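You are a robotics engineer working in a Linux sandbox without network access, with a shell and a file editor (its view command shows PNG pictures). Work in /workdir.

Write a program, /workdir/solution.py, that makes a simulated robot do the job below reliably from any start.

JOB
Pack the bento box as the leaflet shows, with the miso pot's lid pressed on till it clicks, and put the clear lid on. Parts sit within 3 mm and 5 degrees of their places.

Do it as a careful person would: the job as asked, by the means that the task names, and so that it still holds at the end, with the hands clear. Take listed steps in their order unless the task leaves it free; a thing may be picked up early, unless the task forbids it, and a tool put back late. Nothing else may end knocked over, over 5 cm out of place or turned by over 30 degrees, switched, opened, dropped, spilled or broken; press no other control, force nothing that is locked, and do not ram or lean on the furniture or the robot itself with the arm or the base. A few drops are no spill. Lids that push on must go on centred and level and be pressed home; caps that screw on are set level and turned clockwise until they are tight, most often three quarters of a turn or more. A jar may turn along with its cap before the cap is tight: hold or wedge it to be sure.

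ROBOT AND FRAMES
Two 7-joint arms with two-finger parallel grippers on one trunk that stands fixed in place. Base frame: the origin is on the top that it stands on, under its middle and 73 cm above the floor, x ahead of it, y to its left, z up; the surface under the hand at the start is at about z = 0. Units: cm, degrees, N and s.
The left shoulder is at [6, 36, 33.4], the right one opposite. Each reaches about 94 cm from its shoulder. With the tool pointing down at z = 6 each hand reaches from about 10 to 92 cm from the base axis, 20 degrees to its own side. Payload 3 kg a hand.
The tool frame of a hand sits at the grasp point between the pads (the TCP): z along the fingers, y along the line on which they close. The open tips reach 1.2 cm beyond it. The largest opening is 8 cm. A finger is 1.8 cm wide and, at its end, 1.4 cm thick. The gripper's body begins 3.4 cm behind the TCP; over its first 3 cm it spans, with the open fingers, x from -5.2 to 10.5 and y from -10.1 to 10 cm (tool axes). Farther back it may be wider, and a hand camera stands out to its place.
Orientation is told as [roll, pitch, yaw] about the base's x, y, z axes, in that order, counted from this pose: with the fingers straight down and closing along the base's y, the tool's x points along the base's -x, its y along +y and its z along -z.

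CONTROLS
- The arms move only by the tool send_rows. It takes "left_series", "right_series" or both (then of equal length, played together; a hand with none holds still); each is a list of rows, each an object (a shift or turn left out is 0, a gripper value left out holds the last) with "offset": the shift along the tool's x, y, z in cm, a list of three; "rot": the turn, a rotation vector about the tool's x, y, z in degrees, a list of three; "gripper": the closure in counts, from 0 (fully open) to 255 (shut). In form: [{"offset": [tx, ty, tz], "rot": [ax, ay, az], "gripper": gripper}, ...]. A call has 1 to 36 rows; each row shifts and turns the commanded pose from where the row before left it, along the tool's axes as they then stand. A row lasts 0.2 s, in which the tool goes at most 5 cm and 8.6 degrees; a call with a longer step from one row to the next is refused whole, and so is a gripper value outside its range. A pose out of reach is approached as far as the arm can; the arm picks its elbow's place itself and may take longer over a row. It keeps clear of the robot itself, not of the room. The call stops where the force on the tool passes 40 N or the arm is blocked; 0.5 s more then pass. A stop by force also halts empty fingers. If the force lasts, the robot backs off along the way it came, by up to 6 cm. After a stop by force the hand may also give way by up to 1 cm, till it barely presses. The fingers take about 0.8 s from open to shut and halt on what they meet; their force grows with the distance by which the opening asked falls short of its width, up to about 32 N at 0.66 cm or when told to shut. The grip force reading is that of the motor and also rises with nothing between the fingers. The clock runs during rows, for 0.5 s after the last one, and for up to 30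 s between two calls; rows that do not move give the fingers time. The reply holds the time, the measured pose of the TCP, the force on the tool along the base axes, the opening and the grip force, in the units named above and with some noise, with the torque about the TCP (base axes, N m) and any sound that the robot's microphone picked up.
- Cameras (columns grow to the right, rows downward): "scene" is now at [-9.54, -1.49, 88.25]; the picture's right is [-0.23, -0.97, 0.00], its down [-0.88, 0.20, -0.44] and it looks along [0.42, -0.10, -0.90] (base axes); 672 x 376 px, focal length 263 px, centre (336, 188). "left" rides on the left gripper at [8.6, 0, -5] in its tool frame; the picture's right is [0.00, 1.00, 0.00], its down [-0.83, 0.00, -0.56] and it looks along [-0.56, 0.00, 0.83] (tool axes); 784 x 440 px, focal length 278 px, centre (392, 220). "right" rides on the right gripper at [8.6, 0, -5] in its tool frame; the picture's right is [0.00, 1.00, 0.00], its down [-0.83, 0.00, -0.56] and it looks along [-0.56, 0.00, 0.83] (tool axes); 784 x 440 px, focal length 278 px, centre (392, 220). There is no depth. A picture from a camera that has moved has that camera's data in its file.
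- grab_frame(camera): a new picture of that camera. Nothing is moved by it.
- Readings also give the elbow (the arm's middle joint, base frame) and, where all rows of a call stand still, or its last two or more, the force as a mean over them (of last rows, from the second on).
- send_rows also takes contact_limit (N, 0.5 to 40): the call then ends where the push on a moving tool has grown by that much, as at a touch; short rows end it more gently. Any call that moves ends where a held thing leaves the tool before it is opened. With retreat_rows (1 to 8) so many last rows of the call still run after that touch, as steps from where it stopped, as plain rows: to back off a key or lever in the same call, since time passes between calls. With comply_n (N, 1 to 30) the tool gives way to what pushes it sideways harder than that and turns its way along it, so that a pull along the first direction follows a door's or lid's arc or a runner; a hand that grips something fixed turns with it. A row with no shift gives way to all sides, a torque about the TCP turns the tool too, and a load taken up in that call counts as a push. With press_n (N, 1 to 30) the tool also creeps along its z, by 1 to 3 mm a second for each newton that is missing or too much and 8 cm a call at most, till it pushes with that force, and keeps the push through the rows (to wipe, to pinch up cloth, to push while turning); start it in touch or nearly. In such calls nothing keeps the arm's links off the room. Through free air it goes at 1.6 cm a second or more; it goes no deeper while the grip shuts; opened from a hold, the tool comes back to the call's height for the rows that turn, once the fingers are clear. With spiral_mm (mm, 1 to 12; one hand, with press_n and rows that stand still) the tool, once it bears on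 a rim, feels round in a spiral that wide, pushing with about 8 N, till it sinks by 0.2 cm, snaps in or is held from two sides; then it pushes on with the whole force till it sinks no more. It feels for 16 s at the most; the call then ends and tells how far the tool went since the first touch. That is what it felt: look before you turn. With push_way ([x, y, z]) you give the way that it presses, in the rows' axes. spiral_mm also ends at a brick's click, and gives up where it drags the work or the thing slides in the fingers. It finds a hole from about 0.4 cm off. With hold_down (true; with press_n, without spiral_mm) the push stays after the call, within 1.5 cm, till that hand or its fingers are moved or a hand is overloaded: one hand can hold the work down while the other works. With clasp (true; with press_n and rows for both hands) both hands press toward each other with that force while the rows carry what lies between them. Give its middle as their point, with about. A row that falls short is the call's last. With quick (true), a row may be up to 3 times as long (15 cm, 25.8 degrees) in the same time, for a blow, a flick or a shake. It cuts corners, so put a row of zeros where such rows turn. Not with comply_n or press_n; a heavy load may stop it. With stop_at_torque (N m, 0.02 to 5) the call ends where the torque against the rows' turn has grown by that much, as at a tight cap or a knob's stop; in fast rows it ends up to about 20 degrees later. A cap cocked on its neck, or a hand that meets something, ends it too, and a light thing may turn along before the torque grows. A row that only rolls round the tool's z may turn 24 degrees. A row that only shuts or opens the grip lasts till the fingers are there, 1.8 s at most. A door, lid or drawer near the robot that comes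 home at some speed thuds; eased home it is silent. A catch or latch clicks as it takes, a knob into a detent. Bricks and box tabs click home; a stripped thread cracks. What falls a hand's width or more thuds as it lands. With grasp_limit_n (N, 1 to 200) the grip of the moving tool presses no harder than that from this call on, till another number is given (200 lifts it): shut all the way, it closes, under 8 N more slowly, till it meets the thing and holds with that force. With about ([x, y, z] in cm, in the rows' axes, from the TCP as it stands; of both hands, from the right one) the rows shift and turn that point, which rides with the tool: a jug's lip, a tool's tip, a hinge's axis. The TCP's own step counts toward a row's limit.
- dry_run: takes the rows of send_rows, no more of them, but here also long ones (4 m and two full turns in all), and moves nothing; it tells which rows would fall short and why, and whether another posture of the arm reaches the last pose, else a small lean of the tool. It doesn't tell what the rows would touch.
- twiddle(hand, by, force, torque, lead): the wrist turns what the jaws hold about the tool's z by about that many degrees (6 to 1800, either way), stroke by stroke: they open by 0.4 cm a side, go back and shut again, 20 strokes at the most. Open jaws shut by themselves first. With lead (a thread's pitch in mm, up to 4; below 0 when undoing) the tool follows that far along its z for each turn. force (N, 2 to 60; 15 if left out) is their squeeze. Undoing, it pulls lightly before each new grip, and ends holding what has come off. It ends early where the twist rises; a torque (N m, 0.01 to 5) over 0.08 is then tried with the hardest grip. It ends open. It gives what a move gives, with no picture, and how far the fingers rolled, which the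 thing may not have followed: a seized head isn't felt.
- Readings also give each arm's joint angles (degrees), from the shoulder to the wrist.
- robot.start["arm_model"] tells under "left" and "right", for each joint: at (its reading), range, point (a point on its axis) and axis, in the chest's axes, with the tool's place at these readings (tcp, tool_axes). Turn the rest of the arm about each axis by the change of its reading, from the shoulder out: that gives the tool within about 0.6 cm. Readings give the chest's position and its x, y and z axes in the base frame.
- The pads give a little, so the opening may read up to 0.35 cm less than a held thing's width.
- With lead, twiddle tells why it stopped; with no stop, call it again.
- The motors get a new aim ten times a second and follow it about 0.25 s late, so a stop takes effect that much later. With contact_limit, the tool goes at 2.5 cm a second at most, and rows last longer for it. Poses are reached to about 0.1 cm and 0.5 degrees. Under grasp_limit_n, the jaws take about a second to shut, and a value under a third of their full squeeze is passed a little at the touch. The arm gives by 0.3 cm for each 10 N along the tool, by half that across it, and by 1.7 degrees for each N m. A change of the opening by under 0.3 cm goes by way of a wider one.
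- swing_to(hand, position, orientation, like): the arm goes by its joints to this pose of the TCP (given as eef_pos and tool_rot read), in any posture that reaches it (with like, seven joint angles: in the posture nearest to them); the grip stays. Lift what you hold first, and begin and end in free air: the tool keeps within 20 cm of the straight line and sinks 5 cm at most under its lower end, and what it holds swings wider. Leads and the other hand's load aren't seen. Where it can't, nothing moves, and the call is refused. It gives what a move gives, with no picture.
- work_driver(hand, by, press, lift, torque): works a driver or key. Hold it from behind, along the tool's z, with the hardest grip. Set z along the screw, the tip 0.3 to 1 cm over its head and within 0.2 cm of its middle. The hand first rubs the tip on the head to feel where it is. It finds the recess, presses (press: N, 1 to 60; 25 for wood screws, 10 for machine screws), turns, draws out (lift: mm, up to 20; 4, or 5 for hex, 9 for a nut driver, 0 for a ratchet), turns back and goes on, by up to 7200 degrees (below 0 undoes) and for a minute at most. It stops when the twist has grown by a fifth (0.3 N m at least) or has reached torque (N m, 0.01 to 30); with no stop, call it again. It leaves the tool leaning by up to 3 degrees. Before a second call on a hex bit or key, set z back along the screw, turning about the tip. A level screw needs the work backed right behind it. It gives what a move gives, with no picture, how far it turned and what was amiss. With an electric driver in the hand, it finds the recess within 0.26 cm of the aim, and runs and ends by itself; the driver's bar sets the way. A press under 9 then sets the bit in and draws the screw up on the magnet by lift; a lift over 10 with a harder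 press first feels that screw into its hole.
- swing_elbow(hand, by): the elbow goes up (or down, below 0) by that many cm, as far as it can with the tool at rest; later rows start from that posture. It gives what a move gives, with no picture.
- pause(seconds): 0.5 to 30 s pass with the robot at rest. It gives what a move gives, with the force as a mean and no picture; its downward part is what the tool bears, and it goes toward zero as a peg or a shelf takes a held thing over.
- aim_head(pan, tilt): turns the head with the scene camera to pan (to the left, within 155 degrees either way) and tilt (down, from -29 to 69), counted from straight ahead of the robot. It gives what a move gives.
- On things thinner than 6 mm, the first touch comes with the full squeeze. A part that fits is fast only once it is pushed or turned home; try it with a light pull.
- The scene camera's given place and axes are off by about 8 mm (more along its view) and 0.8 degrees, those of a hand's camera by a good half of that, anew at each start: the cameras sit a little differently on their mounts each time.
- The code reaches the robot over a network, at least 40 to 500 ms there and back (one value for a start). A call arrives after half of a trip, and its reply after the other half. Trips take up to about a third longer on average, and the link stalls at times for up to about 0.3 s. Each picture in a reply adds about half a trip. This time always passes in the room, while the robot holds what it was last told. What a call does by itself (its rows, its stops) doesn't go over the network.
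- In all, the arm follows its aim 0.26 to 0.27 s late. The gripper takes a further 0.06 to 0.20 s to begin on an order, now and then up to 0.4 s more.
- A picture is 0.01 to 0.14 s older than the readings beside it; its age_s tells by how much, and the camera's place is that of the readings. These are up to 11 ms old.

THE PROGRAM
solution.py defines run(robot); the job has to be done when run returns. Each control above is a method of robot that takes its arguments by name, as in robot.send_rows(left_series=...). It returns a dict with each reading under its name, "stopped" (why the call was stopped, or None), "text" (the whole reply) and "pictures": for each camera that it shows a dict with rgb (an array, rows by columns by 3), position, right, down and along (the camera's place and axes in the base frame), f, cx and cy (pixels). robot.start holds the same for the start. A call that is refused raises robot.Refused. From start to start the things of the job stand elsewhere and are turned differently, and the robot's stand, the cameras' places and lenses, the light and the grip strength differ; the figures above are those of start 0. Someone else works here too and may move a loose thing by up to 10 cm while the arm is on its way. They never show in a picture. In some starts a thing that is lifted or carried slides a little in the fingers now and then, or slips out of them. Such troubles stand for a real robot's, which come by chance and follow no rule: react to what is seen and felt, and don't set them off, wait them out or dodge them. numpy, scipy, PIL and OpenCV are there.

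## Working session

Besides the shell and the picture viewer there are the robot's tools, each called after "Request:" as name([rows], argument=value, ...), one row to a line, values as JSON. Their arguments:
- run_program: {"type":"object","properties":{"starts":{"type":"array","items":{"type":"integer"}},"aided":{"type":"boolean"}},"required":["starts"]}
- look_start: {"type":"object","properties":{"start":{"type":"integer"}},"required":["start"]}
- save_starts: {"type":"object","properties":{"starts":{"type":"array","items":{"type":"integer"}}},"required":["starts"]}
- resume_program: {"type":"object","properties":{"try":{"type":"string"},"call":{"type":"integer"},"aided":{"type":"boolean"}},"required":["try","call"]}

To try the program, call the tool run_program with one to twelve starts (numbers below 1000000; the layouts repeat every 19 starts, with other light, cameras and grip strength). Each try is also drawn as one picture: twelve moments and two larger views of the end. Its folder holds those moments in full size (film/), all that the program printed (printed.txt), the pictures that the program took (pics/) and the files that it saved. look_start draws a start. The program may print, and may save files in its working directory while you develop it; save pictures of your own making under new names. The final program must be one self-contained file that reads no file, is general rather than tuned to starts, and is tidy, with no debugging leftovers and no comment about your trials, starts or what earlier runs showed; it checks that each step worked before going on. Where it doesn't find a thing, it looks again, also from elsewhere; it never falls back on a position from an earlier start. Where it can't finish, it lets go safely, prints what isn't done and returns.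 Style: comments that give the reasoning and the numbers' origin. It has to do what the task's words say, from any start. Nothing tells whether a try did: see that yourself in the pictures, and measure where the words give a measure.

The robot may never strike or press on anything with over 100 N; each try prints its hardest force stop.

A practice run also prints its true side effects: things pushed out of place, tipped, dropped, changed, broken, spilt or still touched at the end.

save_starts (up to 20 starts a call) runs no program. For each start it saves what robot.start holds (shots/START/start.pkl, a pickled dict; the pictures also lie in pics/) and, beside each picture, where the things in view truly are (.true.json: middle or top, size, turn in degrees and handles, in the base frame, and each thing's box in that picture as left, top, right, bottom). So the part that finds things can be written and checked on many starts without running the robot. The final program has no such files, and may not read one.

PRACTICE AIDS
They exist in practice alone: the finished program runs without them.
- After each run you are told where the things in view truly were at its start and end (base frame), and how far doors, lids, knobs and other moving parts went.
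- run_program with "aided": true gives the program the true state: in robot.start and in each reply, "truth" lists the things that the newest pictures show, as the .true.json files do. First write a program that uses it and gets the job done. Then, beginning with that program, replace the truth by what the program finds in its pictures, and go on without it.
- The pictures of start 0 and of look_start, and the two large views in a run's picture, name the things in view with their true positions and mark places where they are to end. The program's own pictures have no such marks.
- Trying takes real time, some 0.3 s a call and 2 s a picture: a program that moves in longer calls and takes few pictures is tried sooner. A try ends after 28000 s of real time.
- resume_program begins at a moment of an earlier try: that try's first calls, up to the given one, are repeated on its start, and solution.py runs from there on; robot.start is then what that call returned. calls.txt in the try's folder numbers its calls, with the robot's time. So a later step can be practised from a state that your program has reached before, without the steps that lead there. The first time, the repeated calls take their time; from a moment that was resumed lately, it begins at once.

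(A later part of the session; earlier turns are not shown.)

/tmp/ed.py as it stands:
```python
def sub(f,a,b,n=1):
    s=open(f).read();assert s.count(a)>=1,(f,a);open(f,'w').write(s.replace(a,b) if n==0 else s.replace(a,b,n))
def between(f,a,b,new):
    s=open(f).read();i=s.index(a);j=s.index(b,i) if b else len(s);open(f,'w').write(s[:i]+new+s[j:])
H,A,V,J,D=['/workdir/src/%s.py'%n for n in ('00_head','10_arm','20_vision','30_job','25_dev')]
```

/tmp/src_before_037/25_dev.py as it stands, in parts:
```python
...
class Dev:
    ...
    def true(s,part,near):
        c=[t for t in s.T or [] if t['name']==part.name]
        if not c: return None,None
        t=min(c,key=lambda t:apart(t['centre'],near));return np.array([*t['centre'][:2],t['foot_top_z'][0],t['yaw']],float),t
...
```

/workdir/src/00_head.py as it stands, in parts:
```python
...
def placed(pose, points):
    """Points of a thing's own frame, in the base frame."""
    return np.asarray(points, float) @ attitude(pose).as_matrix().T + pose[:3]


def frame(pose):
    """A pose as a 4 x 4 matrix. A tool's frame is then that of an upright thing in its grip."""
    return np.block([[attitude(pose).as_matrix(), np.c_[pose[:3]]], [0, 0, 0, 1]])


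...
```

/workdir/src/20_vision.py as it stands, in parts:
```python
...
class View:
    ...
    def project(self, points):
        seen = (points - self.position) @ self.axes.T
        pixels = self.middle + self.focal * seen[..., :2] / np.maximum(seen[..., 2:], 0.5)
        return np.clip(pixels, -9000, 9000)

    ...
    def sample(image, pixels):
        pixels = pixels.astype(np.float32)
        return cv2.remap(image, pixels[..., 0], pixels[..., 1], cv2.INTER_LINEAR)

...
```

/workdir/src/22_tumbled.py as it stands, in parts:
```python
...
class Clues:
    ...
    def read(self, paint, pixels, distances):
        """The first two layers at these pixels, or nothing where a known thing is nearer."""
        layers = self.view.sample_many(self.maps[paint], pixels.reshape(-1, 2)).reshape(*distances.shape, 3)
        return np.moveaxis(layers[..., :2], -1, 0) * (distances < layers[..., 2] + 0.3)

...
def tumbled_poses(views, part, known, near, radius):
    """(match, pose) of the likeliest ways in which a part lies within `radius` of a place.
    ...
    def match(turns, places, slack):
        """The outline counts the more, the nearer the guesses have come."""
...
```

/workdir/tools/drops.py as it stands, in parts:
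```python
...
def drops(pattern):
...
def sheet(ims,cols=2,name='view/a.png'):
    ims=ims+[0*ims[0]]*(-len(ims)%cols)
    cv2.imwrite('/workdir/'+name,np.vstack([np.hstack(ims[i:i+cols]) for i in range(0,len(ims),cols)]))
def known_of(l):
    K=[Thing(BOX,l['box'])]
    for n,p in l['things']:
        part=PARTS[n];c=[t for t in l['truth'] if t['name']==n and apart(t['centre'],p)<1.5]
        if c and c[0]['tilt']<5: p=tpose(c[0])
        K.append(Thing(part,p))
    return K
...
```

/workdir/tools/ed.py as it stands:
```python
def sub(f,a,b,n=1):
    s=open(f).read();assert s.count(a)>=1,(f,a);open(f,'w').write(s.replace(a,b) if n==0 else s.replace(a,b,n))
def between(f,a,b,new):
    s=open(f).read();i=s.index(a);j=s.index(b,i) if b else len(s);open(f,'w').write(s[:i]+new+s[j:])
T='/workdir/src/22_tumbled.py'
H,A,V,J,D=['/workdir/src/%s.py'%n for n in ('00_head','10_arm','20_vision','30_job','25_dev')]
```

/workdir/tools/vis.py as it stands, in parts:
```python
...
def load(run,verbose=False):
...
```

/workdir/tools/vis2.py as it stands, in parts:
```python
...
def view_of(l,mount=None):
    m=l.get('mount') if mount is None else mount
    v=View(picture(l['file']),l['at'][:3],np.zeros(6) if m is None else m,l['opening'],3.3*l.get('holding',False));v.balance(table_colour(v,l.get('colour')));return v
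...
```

```bash
cd /workdir; cat src/22_tumbled.py src/25_dev.py; cat /tmp/exp_drop.py; cat tools/drops.py; cat /tmp/t1.py
```

```text
# ------------------------------------------------------------------ seeing what has tumbled

def loft(rings, *paints):
    """A surface through rings of points, with the colour of each strip between two of them."""
    return np.array(rings, np.float32), paints * ((len(rings) - 1) // len(paints))


def lathed(profile, *paints):
    return loft([ring(width, width, z)[::3] for width, z in profile], *paints)


def frame_ring(a, b, z, counts):
    """Points spread along a rectangle, so many on each side and on each end."""
    corners = np.array([[a, b, 0], [-a, b, 0], [-a, -b, 0], [a, -b, 0], [a, b, 0]]) / 2 + [0, 0, z]
    return np.vstack([np.linspace(p, q, count, endpoint=False)
                      for p, q, count in zip(corners, corners[1:], counts * 2)])


def bar(length, width, low, high, paint):
    """An upright plate, as sections along its length."""
    stops = np.linspace(-length / 2, length / 2, int(length / 1.7) + 1)
    sections = [(0, 0, stops[0]), *((width, high - low, x) for x in stops), (0, 0, stops[-1])]
    return loft([frame_ring(*section, (1, 4))[:, [2, 0, 1]] + [0, 0, (low + high) / 2] for section in sections], paint)


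def globe(width, height, paint):
    angles = np.radians(np.arange(-90, 91, 30))
    return lathed(zip(width * np.cos(angles), height / 2 * (1 + np.sin(angles))), paint)


def can(bottom, top, height):
    return [(0, 0), (0.6 * bottom, 0), (bottom, 0), ((bottom + top) / 2, height / 2),
            (top, height), (0.6 * top, height), (0, height)]


# Each thing's whole surface, by which it is known however it lies.
SOLIDS = {
    BOX: [loft([frame_ring(24.4 - inset, 18.4 - inset, z, (16, 12)) for inset, z in (
        (0.5, 0), (0.3, 1.6), (0.1, 3.2), (0, RIM), (0.8, RIM), (0.8, 3.3), (0.8, 1.9), (0.8, FLOOR))], 'dark')],
    LONG_DIVIDER: [bar(23.4, 0.4, 0, 3.8, 'lacquer')],
    SHORT_DIVIDER: [bar(17.4, 0.4, 0, 3.8, 'lacquer')],
    RICE: [loft([ring(width, width, y, width / 4)[1::3][::-1, [0, 2, 1]] + [0, 0, 1.5] for width, y in (
        (0, -2.45), (2.0, -2.4), (2.85, -2.0), (2.85, -1), (2.9, 0), (2.85, 1), (2.85, 2.0), (2.0, 2.4), (0, 2.45))],
        *['white'] * 3, 'black', 'black', *['white'] * 3)],
    OMELETTE: [loft([ring(3.15 * k, 4.75 * k, z, 1.17 * k)[1::3] for k, z in can(1, 1, 2.36)], 'egg')],
    GREEN_CUP: [lathed(can(3.9, 4.7, 2.05), 'green')],
    ORANGE_CUP: [lathed(can(3.9, 4.7, 2.05), 'orange')],
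    MEATBALL: [globe(3.0, 2.9, 'meat')],
    TOMATO: [globe(2.8, 2.65, 'scarlet')],
    SUSHI: [lathed(can(2.95, 2.95, 2.56), 'filling', 'white', 'black', 'black', 'white', 'filling')],
    POT: [lathed([(0, 0), (2.7, 0), (2.75, 1.0), (2.75, 1.9), (2.35, 2.58), (2.0, 2.58), (0, 2.58)],
                 *['china'] * 5, 'brown')],
    POT_LID: [lathed(can(3.06, 3.06, 1.05), 'blue')],
    CLEAR_LID: [loft([frame_ring(25.4 - inset, 19.4 - inset, z, (8, 6))
                      for inset, z in ((0, 0), (0, 1.3), (0.8, 1.3), (0.8, 0), (0, 0))], 'dark'),
                bar(6.0, 1.2, 1.3, 3.3, 'dark')],
}


class Clues:
    """What a picture has to tell about a part, once the known things are accounted for.

    Each of its maps has three layers: how much a pixel is of the part's colour, how much
    it counts (not at all where a known thing of that colour is), and the known things' distance.
    """

    def __init__(self, view, part, known):
        self.view, faces = view, []
        for thing in known:
            for rings, paints in SOLIDS[thing.part]:
                here = placed(thing.pose, rings)
                there = np.roll(here, -1, 1)
                quads = np.stack([here[:-1], there[:-1], there[1:], here[1:]], 2)
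                distances = np.linalg.norm(quads - view.position, axis=3).max(2)
                faces += [(distances[k, n], paints[k], quads[k, n])
                          for k, n in np.argwhere(((quads - view.position) @ view.axes[2]).min(2) > 1)]
        names = sorted({paint for _, paint, _ in faces})
        distance, painted = np.full_like(view.clear, 999), np.full_like(view.clear, -1)
        for far, paint, quad in sorted(faces, key=lambda face: -face[0]):
            corners = np.round(view.project(quad)).astype(np.int32)
            cv2.fillConvexPoly(distance, corners, far)
            cv2.fillConvexPoly(painted, corners, names.index(paint))
        explained = sum(view.paint(paint) * cv2.dilate(np.uint8(painted == k), np.ones((5, 5)))
                        for k, paint in enumerate(names)).clip(0, 1)
        shares = {paint: view.paint(paint) for _, paints in SOLIDS[part] for paint in paints}
        shares['any'] = np.max(list(shares.values()), axis=0)
        self.maps = {paint: np.dstack([share * (1 - explained) * view.clear, (1 - share * explained) * view.clear,
                                       distance]).astype(np.float32) for paint, share in shares.items()}

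    def read(self, paint, pixels, distances):
        """The first two layers at these pixels, or nothing where a known thing is nearer."""
        layers = self.view.sample_many(self.maps[paint], pixels.reshape(-1, 2)).reshape(*distances.shape, 3)
        return np.moveaxis(layers[..., :2], -1, 0) * (distances < layers[..., 2] + 0.3)

    def tally(self, points, paints, slack):
        """Counts (agreeing, visible, all) for each of many placings of a loft (placing, ring, point).

        They are given first for the faces' colours, then for a step in colour within `slack` cm of the outline.
        """
        view, counts = self.view, np.zeros((2, 3, len(points)))
        distances = np.linalg.norm(points - view.position, axis=3)
        here = view.project(points).astype(np.float32)
        there = np.roll(here, -1, 2)
        up, across = there[:, 1:] - here[:, :-1], here[:, 1:] - there[:, :-1]
        areas = np.maximum(across[..., 0] * up[..., 1] - across[..., 1] * up[..., 0], 0)
        middles = (here[:, 1:] + here[:, :-1] + there[:, 1:] + there[:, :-1]) / 4
        for k, paint in enumerate(paints):
            agreeing, visible = self.read(paint, middles[:, k], (distances[:, k] + distances[:, k + 1]) / 2)
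            counts[0] += (np.array([agreeing, visible, np.ones_like(visible)]) * areas[:, k]).sum(2)
        # The outline runs between the faces that are turned to the camera and the others.
        shown = (areas > 0).astype(np.int8)
        for start, end, side in ((here[:, 1:-1], there[:, 1:-1], shown[:, 1:] - shown[:, :-1]),
                                 (here[:, 1:], here[:, :-1], shown - np.roll(shown, 1, 2))):
            on = np.nonzero(side)
            middle, step, distance = (start[on] + end[on]) / 2, end[on] - start[on], distances[:, 1:][on]
            length = np.hypot(*step.T) + 1e-6
            inward = step[:, ::-1] * [1, -1] * (side[on] * np.maximum(slack * view.focal / distance, 1) / length)[:, None]
            inner, outer = (view.sample_many(view.rgb, middle + k * inward) for k in (1, -1))
            contrast = np.linalg.norm(inner - outer, axis=1) / (inner + outer + 0.1).sum(1)
            (own, visible), (beyond, _) = (self.read('any', middle + k * inward, distance) for k in (1, -1))
            agreeing = own * np.minimum(contrast / 0.05, 1) * (1 - 0.4 * beyond)
            counts[1] += [np.bincount(on[0], weights * length, len(points)) for weights in (agreeing, visible, 1)]
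        return counts


def tumbled_poses(views, part, known, near, radius):
    """(match, pose) of the likeliest ways in which a part lies within `radius` of a place.

    Thousands of guesses are strewn over the pixels of its colours. Each then climbs
    by ever smaller random steps, while the worse ones are given up.
    """
    random, size = np.random.default_rng(0), np.array(part.size)
    clues = [Clues(view, part, known) for view in views]
    middle = size * [0, 0, 0.5]

    def match(turns, places, slack):
        """The outline counts the more, the nearer the guesses have come."""
        if len(places) > 1000:
            return np.append(match(turns[:1000], places[:1000], slack), match(turns[1000:], places[1000:], slack))
        scores = []
        for rings, paints in SOLIDS[part]:
            points = ((rings - middle).reshape(-1, 3) @ turns.transpose(0, 2, 1) + places[:, None]).reshape(-1, *rings.shape)
            agreeing, visible, whole = sum(clue.tally(points, paints, slack) for clue in clues).swapaxes(0, 1)
            colour, edges = agreeing / np.maximum(visible, 0.6 * whole + 1e-6)
            sunk = np.maximum(-0.15 - points[..., 2].min((1, 2)), 0)
            scores.append(edges + (0.2 + slack) * (colour - edges) - 0.3 * sunk)
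        return np.mean(scores, axis=0)
    large = size[0] > 10
    spots = near[:2] + random.uniform(-1, 1, (400000, 2)) * (radius + size[0] / 2)
    spots = np.c_[spots, random.uniform(0.2, 6.0 + 2 * large, len(spots))]
    seen = np.mean([clue.read('any', clue.view.project(spots), np.zeros(len(spots)))[0] for clue in clues], axis=0)
    spots = random.choice(spots, 12000 if large else 4000, p=(seen**4 + 1e-9) / (seen**4 + 1e-9).sum())
    angles = random.uniform(-180, 180, (len(spots), 3))
    if large:
        # A long thing lies nearly level, and the pixel may be anywhere on it.
        angles[:, 1:] = random.normal(0, 7, (len(spots), 2)) + (part in DIVIDERS) * np.c_[0 * angles[:, 0], angles[:, 2] // 90 * 90]
    turns = Rotation.from_euler('ZYX', angles, degrees=True)
    places = spots - large * turns.apply(random.choice(SOLIDS[part][-1][0].reshape(-1, 3), len(spots)) - middle)
    scores = match(turns.as_matrix(), places, 0.4)
    # A turn about each axis is scaled to move the thing's far ends by as much as a shift does.
    levers = np.hypot(size[[1, 2, 0]], size[[2, 0, 1]]) / 2
    for step, keep in zip(np.geomspace(0.7, 0.04, 36), np.geomspace(200, 6, 36).astype(int)):
        best = np.argsort(-scores)[:keep]
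        brood = 700 // keep + 2
        moves = random.normal(0, step, (keep, brood, 6)) * (random.random((keep, brood, 6)) < 0.5)
        moves[:, 0] = 0
        moves, parents = moves.reshape(-1, 6), np.repeat(best, brood)
        places = places[parents] + turns[parents].apply(moves[:, :3])
        turns = turns[parents] * Rotation.from_rotvec(moves[:, 3:] / levers)
        scores = match(turns.as_matrix(), places, np.clip(step, 0.1, 0.4))
        fittest = scores.reshape(keep, brood).argmax(1) + brood * np.arange(keep)
        turns, places, scores = turns[fittest], places[fittest], scores[fittest]
    return [(scores[k], np.append(places[k] - turns[int(k)].apply(middle), turns[int(k)].as_euler('ZYX', degrees=True)))
            for k in np.argsort(-scores)]


import pickle,sys,traceback
np.set_printoptions(suppress=True,precision=2,linewidth=250)
TRACE=open('trace.txt','w',buffering=1)
NOTES=open('notes.txt','w',buffering=1)
def note(*a): print(*[('%.2f'%x if isinstance(x,float) else x) for x in a if x is not None],file=NOTES)
class Dev:
    def __init__(s): s.log=[];s.T=None;s.tag=None;s.calls=0;s.clock=0
    def wrap(s,robot):
        class R:
            Refused=robot.Refused;start=robot.start
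            def __getattr__(_,n):
                def call(**k):
                    s.calls+=1;r=getattr(robot,n)(**k);s.clock=r.get('clock',s.clock)
                    try:
                        fr=[x.name for x in traceback.extract_stack()[-8:-1] if x.name not in('_send','move','<listcomp>','<genexpr>')][-3:];me=sys._getframe(1).f_locals.get('self');me=me if isinstance(me,Arm) else me.arm;sd=me.side
                        if n=='dry_run': print(s.calls,n,sd,'/'.join(fr),r['text'][:600].replace('\n',' | '),file=TRACE)
                        elif n!='grab_frame':
                            at=np.r_[r[sd+'_eef_pos'],r[sd+'_tool_rot'][::-1]];e=at-me.aim;e[3]=wrap(e[3])
                            print(s.calls,'t%.0f'%s.clock,n[:5],sd[0],'/'.join(fr),'n%d'%len(k.get(sd+'_series',[])),'at',at.round(1),'e',e,'o%.2f'%r[sd+'_opening'],'F',np.round(r[sd+'_wrist_force'],1),'J',np.round(r[sd+'_joint angles']).astype(int),s.extra(r,300),file=TRACE)
                    except Exception as x: print(s.calls,n,'trace failed',repr(x),file=TRACE)
                    if n=='grab_frame':
                        s.T=r.get('truth');f=sys._getframe(1);P=f.f_locals['self'];a=P.arm
                        names=[x.name for x in traceback.extract_stack()[-6:-1] if x.name not in('look','look_from','look_down_on','<listcomp>','mark')]
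                        s.log.append(dict(tag=s.tag or names[-1],side=a.side,truth=s.T or [],at=a.at,opening=a.opening,holding=a.holding,mount=P.mounts.get(a.side),box=P.box,call=s.calls,colour=P.colours.get(a.side),things=[(t.part.name,t.pose.copy()) for t in P.things]));s.tag=None
                        pickle.dump(s.log,open('log.pkl','wb'));note('   [pic %d call %d t %.0f %s]'%(len(s.log)-1,s.calls,s.clock,s.log[-1]['tag']))
                    elif 'heard' in r.get('text','') or (r.get('stopped') and 'as much as was asked' not in r.get('text','')): note('   <%d>'%s.calls,s.extra(r))
                    return r
                return call
        return R()
    def extra(s,a,n=110):
        t=a['text'] if isinstance(a,dict) else a.text
        return ' | '.join(l[:n].replace('; the commanded pose is now the measured one','') for l in t.split('\n') if not l.startswith(('left','right','chest','head','clock','truth','stops so far')))
    def true(s,part,near):
        c=[t for t in s.T or [] if t['name']==part.name]
        if not c: return None,None
        t=min(c,key=lambda t:apart(t['centre'],near));return np.array([*t['centre'][:2],t['foot_top_z'][0],t['yaw']],float),t
    def error(s,part,pose):
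        p,t=s.true(part,pose)
        if p is None: return None
        e=pose-p;e[3]=wrap(e[3],part.period) if part.period else 0
        return 'err %s'%e+(' tilt %d'%t['tilt'] if t['tilt']>1 else '')
    def slide(s,arm,part,held):
        p,t=s.true(part,arm.at)
        if p is None: return None
        e=relative(arm.at[:4],p)-held;e[3]=wrap(e[3],part.period) if part.period else 0
        return 'slide %s tilt %d'%(e,t['tilt'])
    def result(s,part,pose,place,box):
        p,t=s.true(part,pose);b,_=s.true(BOX,pose)
        if p is None or b is None: return None
        b[3]=-90+wrap(b[3]+90,180);b[3]=np.clip(box[3],b[3]-.5,b[3]+.5);e=relative(b,p)-place;e[3]=wrap(e[3],part.period) if part.period else 0
        return '%s tilt %d top %.1f'%(e,t['tilt'],t['foot_top_z'][1])
    def mark(s,P,tag): s.tag=tag;P.look()
DEV=Dev()




class Dropped(Exception): pass
class Dropper(Packer):
    def carry(self, part, held, place, put):
        if not self.drop_now: return super().carry(part, held, place, put)
        arm, rng = self.arm, self.rng
        height = RIM + (4.0 if part is CLEAR_LID else 1.3) - held[2]
        self.lift(height)
        tool = tool_to_put(compose(self.box, place), held, put)
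        rows = arm._rows(arm.route(arm.aim, raised(tool, height), height), 1.5, 6.5)
        k = int(len(rows) * rng.uniform(*self.span)) + 1
        poses = [p.copy() for _, p in rows[:k + 3]]
        if part.size[0] < 10 and rng.random() < 0.7:
            lean = np.array([0, 0, 0, 0, rng.uniform(-30, 45), rng.uniform(-18, 18)])
            for i, p in enumerate(poses):
                p += lean * min(1, (i + 1) / k)
                p[2] += 1.5 * min(1, (i + 1) / k)
                p[:] = arm.eased(p)
        if k > 1: arm.move(*poses[:k - 1], step=1.6)
        arm.holding = False
        arm.move(*(poses[k - 1:] or [arm.aim]), step=1.6, opening=min(arm.opening + 1.0, 8))
        arm.rest(1.0)
        where = arm.at.copy()
        arm.move(np.r_[arm.aim[:2], 14, arm.aim[3], 0, 0])
        raise Dropped(where)

    def collect(self, thing, where):
        part = thing.part
        self.things.remove(thing)
        note('DROP', part.name, where)
        DEV.tag = 'search:' + part.name
        view = self.look_down_on(where, 27)
        known = [t.pose for t in self.things if t.part is part]
        c = [t for t in DEV.T or [] if t['name'] == part.name and all(apart(t['centre'], p) > 1.0 for p in known)]
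        if c:
            t = min(c, key=lambda t: apart(t['centre'], where)); spot = np.array(t['centre'][:2]) + self.rng.normal(0, 0.5, 2)
            note('   truth', t['centre'], t['yaw'], 'tilt', t['tilt'], t['foot_top_z'])
        elif part is POT_LID:
            xs, ys = np.arange(5, 56, 0.25), np.arange(-45, 45, 0.25)
            m = cv2.blur(view.from_above(view.paint('blue') * view.clear, xs, ys, 1), (9, 9))
            i, j = np.unravel_index(m.argmax(), m.shape); spot = np.array([xs[i], ys[j]])
            note('   blue', spot, m.max())
        else:
            note('   gone'); return
        self.look_round(spot, 27 if part.size[0] > 10 else 17)
        for l in DEV.log[-4:]: l['tag'] = 'round:' + part.name
        pickle.dump(DEV.log, open('log.pkl', 'wb'))
        if part.size[0] < 10 or part is CLEAR_LID:
            self.things.append(Thing(part, np.r_[spot, 0.5, c and t['yaw'] or 0], np.zeros(4) + 99))

    def find(self, thing):
        raise Trouble('no find')

    def seat(self, part):
        return None


def run(robot):
    seed = int(abs(sum(robot.start['right_wrist_force']) * 1000 + robot.start['left_eef_pos'][0] * 100 + robot.start['right_eef_pos'][1]*100))
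    robot = DEV.wrap(robot)
    P = Dropper(robot); P.rng = rng = np.random.default_rng(seed)
    P.use(P.arms['right']); P.find_box(); P.calibrate(); P.find_leaflet(); P.survey()
    packing = rng.random() < 0.25
    note('packing', packing)
    steps = LEAFLET if packing else LEAFLET[2:-1] + LEAFLET[:2] + LEAFLET[-1:]
    for part, place in steps:
        place = np.array(place, float)
        P.drop_now = part is CLEAR_LID or not packing or (part not in DIVIDERS and rng.random() < (0.35 if part in (RICE, OMELETTE, *BALLS) else 0.7)) or part in SEATS or part is POT
        P.span = (0.45, 1) if packing else (0.1, 0.9)
        if not packing and part in (RICE, *BALLS) and rng.random() < 0.5: continue
        for attempt in range(2):
            try:
                P.arm.lift_elbow()
                thing = min((t for t in P.things if t.part is part and t.place is None), key=lambda t: apart(t.pose, compose(P.box, place)))
                if P.bring(thing, place):
                    thing.place = place; break
            except Dropped as d:
                P.collect(thing, d.args[0]); break
            except (Trouble, ValueError) as e:
                note('TROUBLE', e); break
    P.withdraw()
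exec(open('/workdir/tools/vis2.py').read())
import glob,os
def drops(pattern):
    out=[]
    for d in sorted(glob.glob('/workdir/runs/'+pattern)):
        r=os.path.basename(d);L=runlog(r)
        for i,l in enumerate(L):
            if l['tag'].startswith('search:') and i+4<len(L) and L[i+4]['tag'].startswith('round:'):
                name=l['tag'][7:];known=[p for n,p in l['things'] if n==name]
                c=[t for t in L[i+1]['truth'] if t['name']==name and all(apart(t['centre'],p)>1 for p in known)]
                cam=view_of(L[i+1]).position if 0 else L[i+1]['at'][:3]+tool_axes(*L[i+1]['at'][3:])@CAMERA_MOUNT
                t=min(c,key=lambda t:apart(t['centre'],cam)) if c else None
                out.append(dict(run=r,i=i,name=name,search=l,round=L[i+1:i+5],truth=t,spot=np.array(t['centre']) if t else np.r_[cam[:2],1]))
    return out
def crops(d,half=4.0,size=150,extra=None):
    ims=[]
    for l in d['round']:
        v=view_of(l);u=v.project(d['spot']);h=int(half*v.focal/np.linalg.norm(v.position-d['spot']));k=size/(2*h)
        im=np.clip(v.rgb*200,0,255).astype(np.uint8)[:,:,::-1]
        M=np.array([[k,0,size/2-k*u[0]],[0,k,size/2-k*u[1]]]);im=cv2.warpAffine(im,M,(size,size),flags=cv2.INTER_CUBIC)
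        if extra is not None:
            for p in extra(v): cv2.circle(im,tuple(np.round(M@np.r_[p,1]).astype(int)),0,(255,0,255),-1)
        ims.append(im)
    im=np.hstack(ims)
    cv2.putText(im,'%s %d %s'%(d['run'][4:].replace('start',''),d['i'],'t%d'%d['truth']['tilt'] if d['truth'] else ''),(2,12),0,0.42,(0,255,255),1)
    return im
def sheet(ims,cols=2,name='view/a.png'):
    ims=ims+[0*ims[0]]*(-len(ims)%cols)
    cv2.imwrite('/workdir/'+name,np.vstack([np.hstack(ims[i:i+cols]) for i in range(0,len(ims),cols)]))
def known_of(l):
    K=[Thing(BOX,l['box'])]
    for n,p in l['things']:
        part=PARTS[n];c=[t for t in l['truth'] if t['name']==n and apart(t['centre'],p)<1.5]
        if c and c[0]['tilt']<5: p=tpose(c[0])
        K.append(Thing(part,p))
    return K
def centre(part,pose): return placed(pose,[0,0,part.size[2]/2])
def mesh_px(v,part,pose):
    out=[]
    for rings,_ in SOLIDS[part]:
        P=rings.reshape(-1,3)
        if part.size[0]<10:
            Q,_=outline(v,pose,P);out.append(v.project(placed(pose,Q)));out.append(v.project(placed(pose,rings[-3])))
        else: out.append(v.project(placed(pose,P)))
    return np.vstack(out)
exec(open('/workdir/tools/drops.py').read())
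import pickle,resource
D=drops('03[89]_*')
names=sys.argv[1].split(',');D=[d for d in D if any(n in d['name'] for n in names)]
D.sort(key=lambda d:d['name']);ims=[]
for d in D:
    part=PARTS[d['name']];views=[view_of(l) for l in d['round']];t0=time.time()
    R=tumbled_poses(views,part,known_of(d['round'][0]),views[0].position if d['truth'] is None else d['spot']+[.5,-.5,0],3)
    s,p=R[0];c=centre(part,p)
    if d['truth'] is None: d['spot']=c
    print(d['run'][-2:],d['i'],d['name'][:8],'%.2f'%s,'err',c-d['spot'],'tilt %.0f'%tilt(p),d['truth'] and d['truth']['tilt'],'%.1fs'%(time.time()-t0),resource.getrusage(0).ru_maxrss//1000,flush=True)
    big=part.size[0]>10
    ims.append(crops(d,16 if big else 3.6,200 if big else 130,lambda v:mesh_px(v,part,p)))
sheet(ims,2 if big else 3,sys.argv[2])
```

```bash
cd /workdir; python3 - <<'E'
exec(open('/workdir/tools/ed.py').read())
sub(T,'''        if len(places) > 1000:
            return np.append(match(turns[:1000], places[:1000], slack), match(turns[1000:], places[1000:], slack))
''','')
sub(T,'''    scores = match(turns.as_matrix(), places, 0.4)
''','''    scores = np.concatenate([match(turns[k:k + 1000].as_matrix(), places[k:k + 1000], 0.4)
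                             for k in range(0, len(places), 1000)])
''')
E
cat tools/vis.py tools/vis2.py tools/sum.sh tools/brief.sh; python3 /tmp/t1.py cup,rice,omel,meat,tomato view/a.png; python3 - <<'E'
import json,glob
t=json.load(open(sorted(glob.glob('/workdir/shots/0/pics/*scene.true.json'))[0]))
for x in (t if isinstance(t,list) else t.get('things',t)): print({k:v for k,v in x.items() if k in('name','centre','size','yaw')})
E
```

```text
import sys,time;sys.path.insert(0,'/workdir/tools')
for f in ('00_head','10_arm','20_vision','22_tumbled'): exec(open(f'/workdir/src/{f}.py').read())
from runlog import *;from mont import mont
np.set_printoptions(suppress=True,precision=2,linewidth=200)
PARTS={p.name:p for p in LOOKS}
def tpose(t):
    p=PARTS[t['name']];y=t['yaw']
    if p.period==180: y=-90+wrap(y+90,180)
    return np.array([*t['centre'][:2],t['foot_top_z'][0],y],float)
def load(run,verbose=False):
    L=runlog(run);tab={};M={}
    for l in L:
        v=View(picture(l['file']),np.zeros(6),l['opening']);tab[l['side']]=table_colour(v,tab.get(l['side']));v.balance(tab[l['side']]);l['view']=v
    for side in tab:
        C=[l for l in L if l['side']==side and l['tag']=='calib'][:5]
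        box=[tpose(t) for t in C[0]['truth'] if t['name']=='bento box'][0]
        t0=time.time();m,b,q=calibrate([l['view'] for l in C],box)
        if verbose: print(run,side,'mount',m,'box err',b-box,'q %.2f'%q,'t %.1f'%(time.time()-t0),tab[side])
        for l in L:
            if l['side']==side: l['view'].remount(m);l['box']=b
    return L
def show(v,items,crop=None,scale=1):
    im=np.clip(v.rgb*200*(0.6+0.4*v.clear[...,None]),0,255).astype(np.uint8)[:,:,::-1]
    im=cv2.resize(im,None,fx=scale,fy=scale,interpolation=cv2.INTER_CUBIC)
    for part,pose in items:
        for paint,body in LOOKS[part].bodies:
            P,_=outline(v,pose,body)
            for u in (v.project(placed(pose,P))+.5)*scale-.5: cv2.circle(im,tuple(np.round(u).astype(int)),0,(0,255,255),-1)
        e=find_edges(v,pose,LOOKS[part].bodies,0.15)
        for u in (e.pixels+.5)*scale-.5: cv2.circle(im,tuple(np.round(u).astype(int)),0,(255,0,255),-1)
    if crop is not None:
        u=((v.project(crop[0][:3]+[0,0,1.3])+.5)*scale).astype(int);h=crop[1]
        im=cv2.copyMakeBorder(im,h,h,h,h,0)[u[1]:u[1]+2*h,u[0]:u[0]+2*h]
    return im[::-1,::-1].copy()
RUNS=('012','013_start15','013_start13','013_start17','013_start10')
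def joined(first,second):
    A=load(first);B=load(second);out=[]
    for side in ('right',):
        C=[l for l in A if l['side']==side and l['tag']=='calib'];box=[tpose(t) for t in C[0]['truth'] if t['name']=='bento box'][0]
        m,b,q=calibrate([l['view'] for l in C],box)
        for l in A+B:
            if l['side']==side and l['tag']!='early': l['view'].remount(m);l['box']=b;out.append(l)
    return out
exec(open('/workdir/tools/vis.py').read())
def view_of(l,mount=None):
    m=l.get('mount') if mount is None else mount
    v=View(picture(l['file']),l['at'][:3],np.zeros(6) if m is None else m,l['opening'],3.3*l.get('holding',False));v.balance(table_colour(v,l.get('colour')));return v
def truth_of(l,name): return [tpose(t) for t in l['truth'] if t['name']==name]
#!/bin/bash
# one-screen summary of a batch: events and worst true errors at the review
for d in /workdir/runs/$1_start*; do echo "== $(basename $d) $(cat $d/printed.txt 2>/dev/null | head -3)"
python3 - $d <<'P'
import sys,re,numpy as np
N=open(sys.argv[1]+'/notes.txt').read().split('\n');part='';ev=[];rev=False;res=[]
for n in N:
    if n.startswith('BRING'): part=n[6:].split(' [')[0];side=re.search(r'(left|right)',n)[1][0];ev.append((part,side,[]))
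    if n.startswith('REVIEW'): rev=True;res=[];ev.append(('REVIEW','',[]))
    for k in ('LOST','MISSED','BLOCKED','PUT BACK','NO NUDGE','NUDGE','PINCH','FIND','lid touch','aside 0.','aside -','   no ','passed its limit','RIGHTING'):
        if k in n and ev: ev[-1][2].append(k.strip());break
    m=re.match(r'RESULT (.+?) (\[.*)?true \[(.*?)\] tilt (\d+)',n)
    if m and rev: v=[float(x) for x in m[3].split()];res.append((m[1],round(float(np.hypot(*v[:2])),2),abs(v[3]),int(m[4])))
print('  ','; '.join('%s(%s) %s'%(p,s,','.join(e)) for p,s,e in ev if e and e!=['lid touch']))
if res: print('   worst',sorted(res,key=lambda r:-r[1])[:3],'turn',max(r[2] for r in res),'tilt',max(r[3] for r in res))
P
done
#!/bin/bash
for r in "$@"; do echo "== $r"; grep -E "RESULT|REVIEW|MISSED|BLOCKED|LOST|calibrated|PUT BACK|NUDGE|FIND|heard" $r/notes.txt | cut -c1-170; done
40 53 cherry t 0.92 err [-0.03 -0.09 -0.06] tilt 27 41 2.2s 375
41 52 cherry t 0.82 err [-0.09 -0.06 -0.02] tilt 123 0 2.1s 386
42 64 cherry t 0.83 err [0.09 0.04 0.06] tilt 160 77 2.3s 386
44 38 cherry t 0.82 err [ 0.06 -0.07  0.16] tilt 58 0 2.2s 386
45 64 cherry t 0.94 err [ 0.04 -0.05 -0.02] tilt 70 0 2.2s 386
47 49 cherry t 0.97 err [-0.12  0.03  0.12] tilt 84 140 2.3s 386
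48 70 cherry t 0.96 err [ 0.05 -0.06  0.13] tilt 104 103 2.2s 386
49 53 cherry t 0.84 err [-0.13  0.03  0.02] tilt 74 96 2.2s 386
40 39 green si 0.94 err [ 0.06 -0.01  0.03] tilt 58 60 2.1s 390
41 40 green si 0.86 err [ 0.03  0.06 -0.04] tilt 11 12 2.2s 390
43 30 green si 0.92 err [-0.02 -0.09  0.17] tilt 5 0 2.1s 390
44 26 green si 0.96 err [0.01 0.04 0.08] tilt 176 180 2.1s 390
45 58 green si 0.93 err [-0.   -0.05  0.05] tilt 79 79 2.0s 390
46 36 green si 0.90 err [ 0.    0.02 -0.05] tilt 78 79 2.3s 390
48 54 green si 0.87 err [0.04 0.   0.09] tilt 4 0 2.2s 390
49 39 green si 0.92 err [-0.14 -0.07 -0.02] tilt 14 17 2.1s 390
40 45 meatball 0.66 err [ 0.07  0.   -0.06] tilt 90 96 2.0s 390
41 46 meatball 0.50 err [ 0.18 -0.01 -0.11] tilt 76 46 2.1s 391
42 58 meatball 0.67 err [-0.05 -0.09 -0.1 ] tilt 80 65 2.1s 391
43 36 meatball 0.43 err [ 0.03  0.44 -0.39] tilt 90 97 2.2s 391
44 32 meatball 0.39 err [-0.03  0.2  -0.22] tilt 85 96 2.1s 391
46 42 meatball 0.61 err [-0.01  0.06 -0.12] tilt 102 0 2.1s 391
47 43 meatball 0.74 err [-0.06  0.02  0.  ] tilt 94 42 2.2s 391
48 62 meatball 0.76 err [-0.15 -0.15  0.06] tilt 85 66 2.2s 391
49 45 meatball 0.46 err [0.1  0.17 0.02] tilt 157 57 2.2s 391
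40 25 omelette 0.93 err [-0.05  0.11 -0.05] tilt 85 90 2.1s 391
42 28 omelette 0.88 err [-0.08  0.14 -0.06] tilt 84 90 2.1s 391
43 12 omelette 0.89 err [ 0.05 -0.06 -0.07] tilt 179 0 2.1s 393
43 18 omelette 0.90 err [-0.08  0.05 -0.07] tilt 89 90 2.2s 393
44 12 omelette 0.88 err [ 0.    0.07 -0.01] tilt 7 180 2.2s 393
44 18 omelette 0.71 err [ 7.76 -1.73  0.32] tilt 83 180 2.2s 393
45 40 omelette 0.65 err [ 0.04  0.14 -0.14] tilt 92 90 2.1s 393
45 46 omelette 0.85 err [ 0.01  0.04 -0.04] tilt 6 0 2.2s 393
46 18 omelette 0.90 err [ 0.    0.08 -0.04] tilt 88 90 2.2s 393
46 24 omelette 0.93 err [-0.03 -0.08  0.04] tilt 92 90 2.3s 393
48 36 omelette 0.87 err [-0.07  0.06  0.03] tilt 86 90 2.2s 393
48 42 omelette 0.79 err [0.61 6.48 0.14] tilt 160 90 2.1s 402
40 33 orange s 0.98 err [ 0.05 -0.03 -0.06] tilt 78 79 2.2s 402
41 34 orange s 0.99 err [ 0.06  0.   -0.02] tilt 79 79 2.1s 402
42 36 orange s 0.92 err [-0.04  0.03  0.  ] tilt 77 79 2.2s 402
43 24 orange s 0.91 err [-0.03 -0.04  0.16] tilt 5 0 2.0s 402
45 52 orange s 0.85 err [ 0.12 -0.01  0.15] tilt 1 0 2.0s 402
46 30 orange s 0.90 err [0.   0.07 0.11] tilt 4 0 2.0s 402
47 35 orange s 0.95 err [-0.08 -0.   -0.07] tilt 64 64 2.1s 402
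48 48 orange s 0.89 err [-0.03  0.01 -0.02] tilt 79 79 2.1s 402
41 19 rice rol 0.73 err [-0.06 -0.1   0.09] tilt 96 23 2.9s 411
42 20 rice rol 0.76 err [-0.05 -0.01  0.01] tilt 94 0 3.0s 411
45 16 rice rol 0.78 err [-0.18  0.03 -0.02] tilt 126 135 2.9s 427
45 22 rice rol 0.73 err [-0.   -0.    0.04] tilt 6 90 2.8s 427
45 34 rice rol 0.77 err [0.05 0.09 0.  ] tilt 95 180 2.9s 427
46 12 rice rol 0.78 err [ 0.05 -0.1   0.02] tilt 80 90 2.8s 427
47 19 rice rol 0.72 err [ 0.   -0.03 -0.14] tilt 95 0 2.8s 427
48 12 rice rol 0.84 err [-0.05 -0.01 -0.04] tilt 99 0 2.7s 427
48 24 rice rol 0.64 err [-4.    5.84 -0.07] tilt 85 0 3.0s 427
48 30 rice rol 0.84 err [ 0.04 -0.02  0.01] tilt 55 135 2.9s 427
49 18 rice rol 0.75 err [-0.02 -0.02  0.07] tilt 87 0 2.8s 427
49 24 rice rol 0.75 err [ 0.    0.03 -0.03] tilt 3 90 2.6s 427
{'name': 'bento box', 'centre': [30.8, -8.9, 2.4], 'size': [24.4, 18.4, 4.8], 'yaw': -89.0}
{'name': 'long divider', 'centre': [47.5, -44.8, 2.9], 'size': [23.4, 0.4, 3.8], 'yaw': -118.0}
{'name': 'short divider', 'centre': [44.4, -43.1, 2.9], 'size': [17.4, 0.4, 3.8], 'yaw': -118.0}
{'name': 'rice roll', 'centre': [29.2, 25.2, 2.3], 'size': [3.0, 5.0, 3.0], 'yaw': -84.0}
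{'name': 'rice roll', 'centre': [29.9, 18.7, 2.3], 'size': [3.0, 5.0, 3.0], 'yaw': -84.0}
{'name': 'rice roll', 'centre': [30.7, 12.2, 2.3], 'size': [3.0, 5.0, 3.0], 'yaw': -84.0}
{'name': 'omelette slice', 'centre': [21.8, 17.8, 2.0], 'size': [3.2, 4.8, 2.4], 'yaw': -84.0}
{'name': 'omelette slice', 'centre': [22.5, 11.3, 2.0], 'size': [3.2, 4.8, 2.4], 'yaw': -84.0}
{'name': 'sushi roll', 'centre': [14.5, 17.0, 2.1], 'size': [3.1, 3.1, 2.6], 'yaw': -84.0}
{'name': 'sushi roll', 'centre': [15.3, 10.5, 2.1], 'size': [3.1, 3.1, 2.6], 'yaw': -84.0}
{'name': 'cherry tomato', 'centre': [13.8, 23.6, 2.1], 'size': [2.9, 2.9, 2.6], 'yaw': -84.0}
{'name': 'meatball', 'centre': [21.0, 24.4, 2.2], 'size': [3.1, 3.1, 2.8], 'yaw': -84.0}
{'name': 'green side cup', 'centre': [41.4, 9.5, 1.0], 'size': [4.8, 4.7, 2.1], 'yaw': -74.0}
{'name': 'orange side cup', 'centre': [44.4, -5.3, 1.0], 'size': [4.8, 4.7, 2.1], 'yaw': -86.0}
{'name': 'miso pot', 'centre': [41.5, -25.3, 1.3], 'size': [2.8, 2.8, 2.6], 'yaw': -78.0}
{'name': 'bento lid', 'centre': [23.9, -36.9, 1.7], 'size': [25.4, 19.4, 3.3], 'yaw': -93.0}
```

View /workdir/view/a.png

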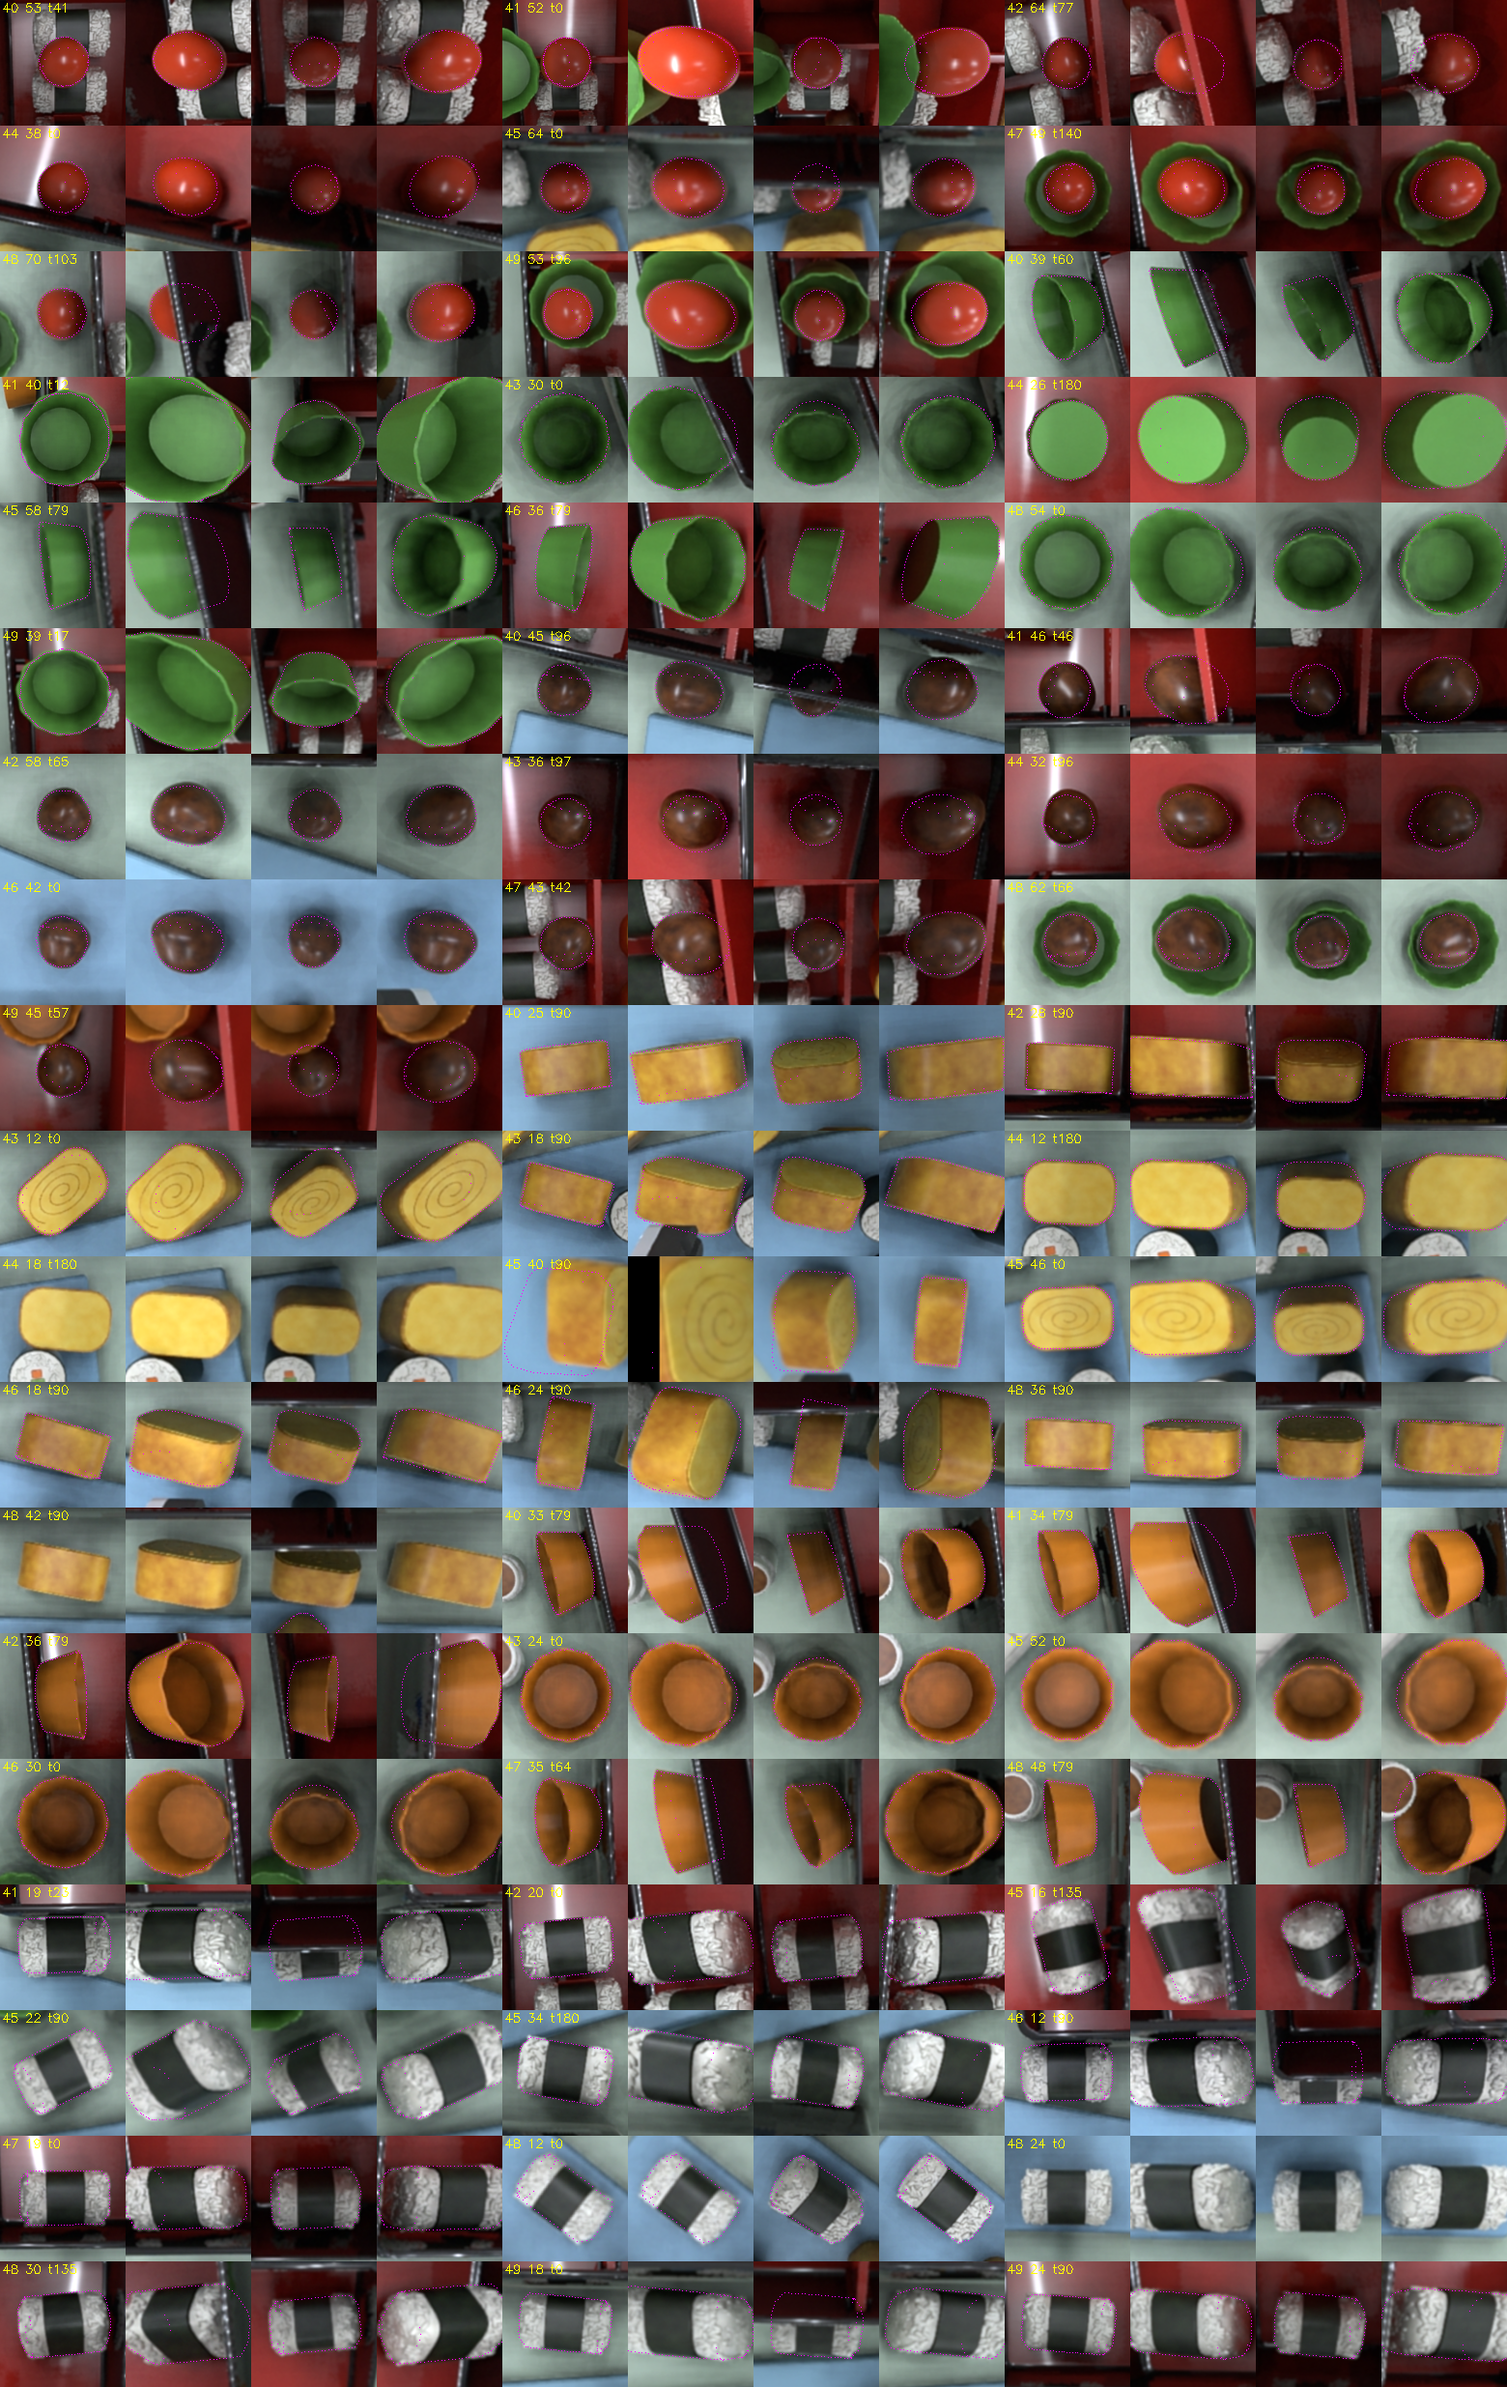

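```bash
cd /workdir; cat > /tmp/t2.py <<'E'
exec(open('/workdir/tools/drops.py').read())
import pickle
D=drops('03[89]_*');D=[d for d in D if d['name'] in('sushi roll','pot lid','omelette slice')]
D.sort(key=lambda d:d['name']);out=[]
for d in D:
    part=PARTS[d['name']];views=[view_of(l) for l in d['round']]
    s,p=tumbled_poses(views,part,known_of(d['round'][0]),views[0].position if d['truth'] is None else d['spot']+[.5,-.5,0],3)[0]
    d['pose']=p;d['score']=s;out.append(d)
pickle.dump(out,open('/tmp/faces.pkl','wb'))
E
python3 /tmp/t2.py; cat > /tmp/t3.py <<'E'
exec(open('/workdir/tools/drops.py').read())
import pickle
D=pickle.load(open('/tmp/faces.pkl','rb'));ims=[]
for d in D:
    part=PARTS[d['name']];p=d['pose'];views=[view_of(l) for l in d['round']];row=[]
    g=np.arange(-2.4,2.4,0.05);X,Y=np.meshgrid(g,g)
    for z,sg in((part.size[2],1),(0,-1)):
        c=placed(p,[0,0,z]);n=frame(p)[:3,2]*sg
        cs=[n@(v.position-c)/np.linalg.norm(v.position-c) for v in views];v=views[int(np.argmax(cs))]
        if max(cs)<0.2: continue
        im=v.sample(v.rgb,v.project(placed(p,np.stack([X,Y,0*X+z],-1))))
        im=np.clip(im*150/im[28:68,28:68].mean(),0,255).astype(np.uint8)[:,:,::-1].copy()
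        cv2.putText(im,'%s_%d %s'%(d['run'][-2:],d['i'],d['truth'] and d['truth']['tilt']),(1,10),0,0.35,(255,255,0),1);cv2.putText(im,'%.2f'%max(cs),(1,92),0,0.35,(255,255,0),1)
        ims.append(im)
sheet(ims,14,'view/a.png')
E
python3 /tmp/t3.py
```

```text
(no output)
```

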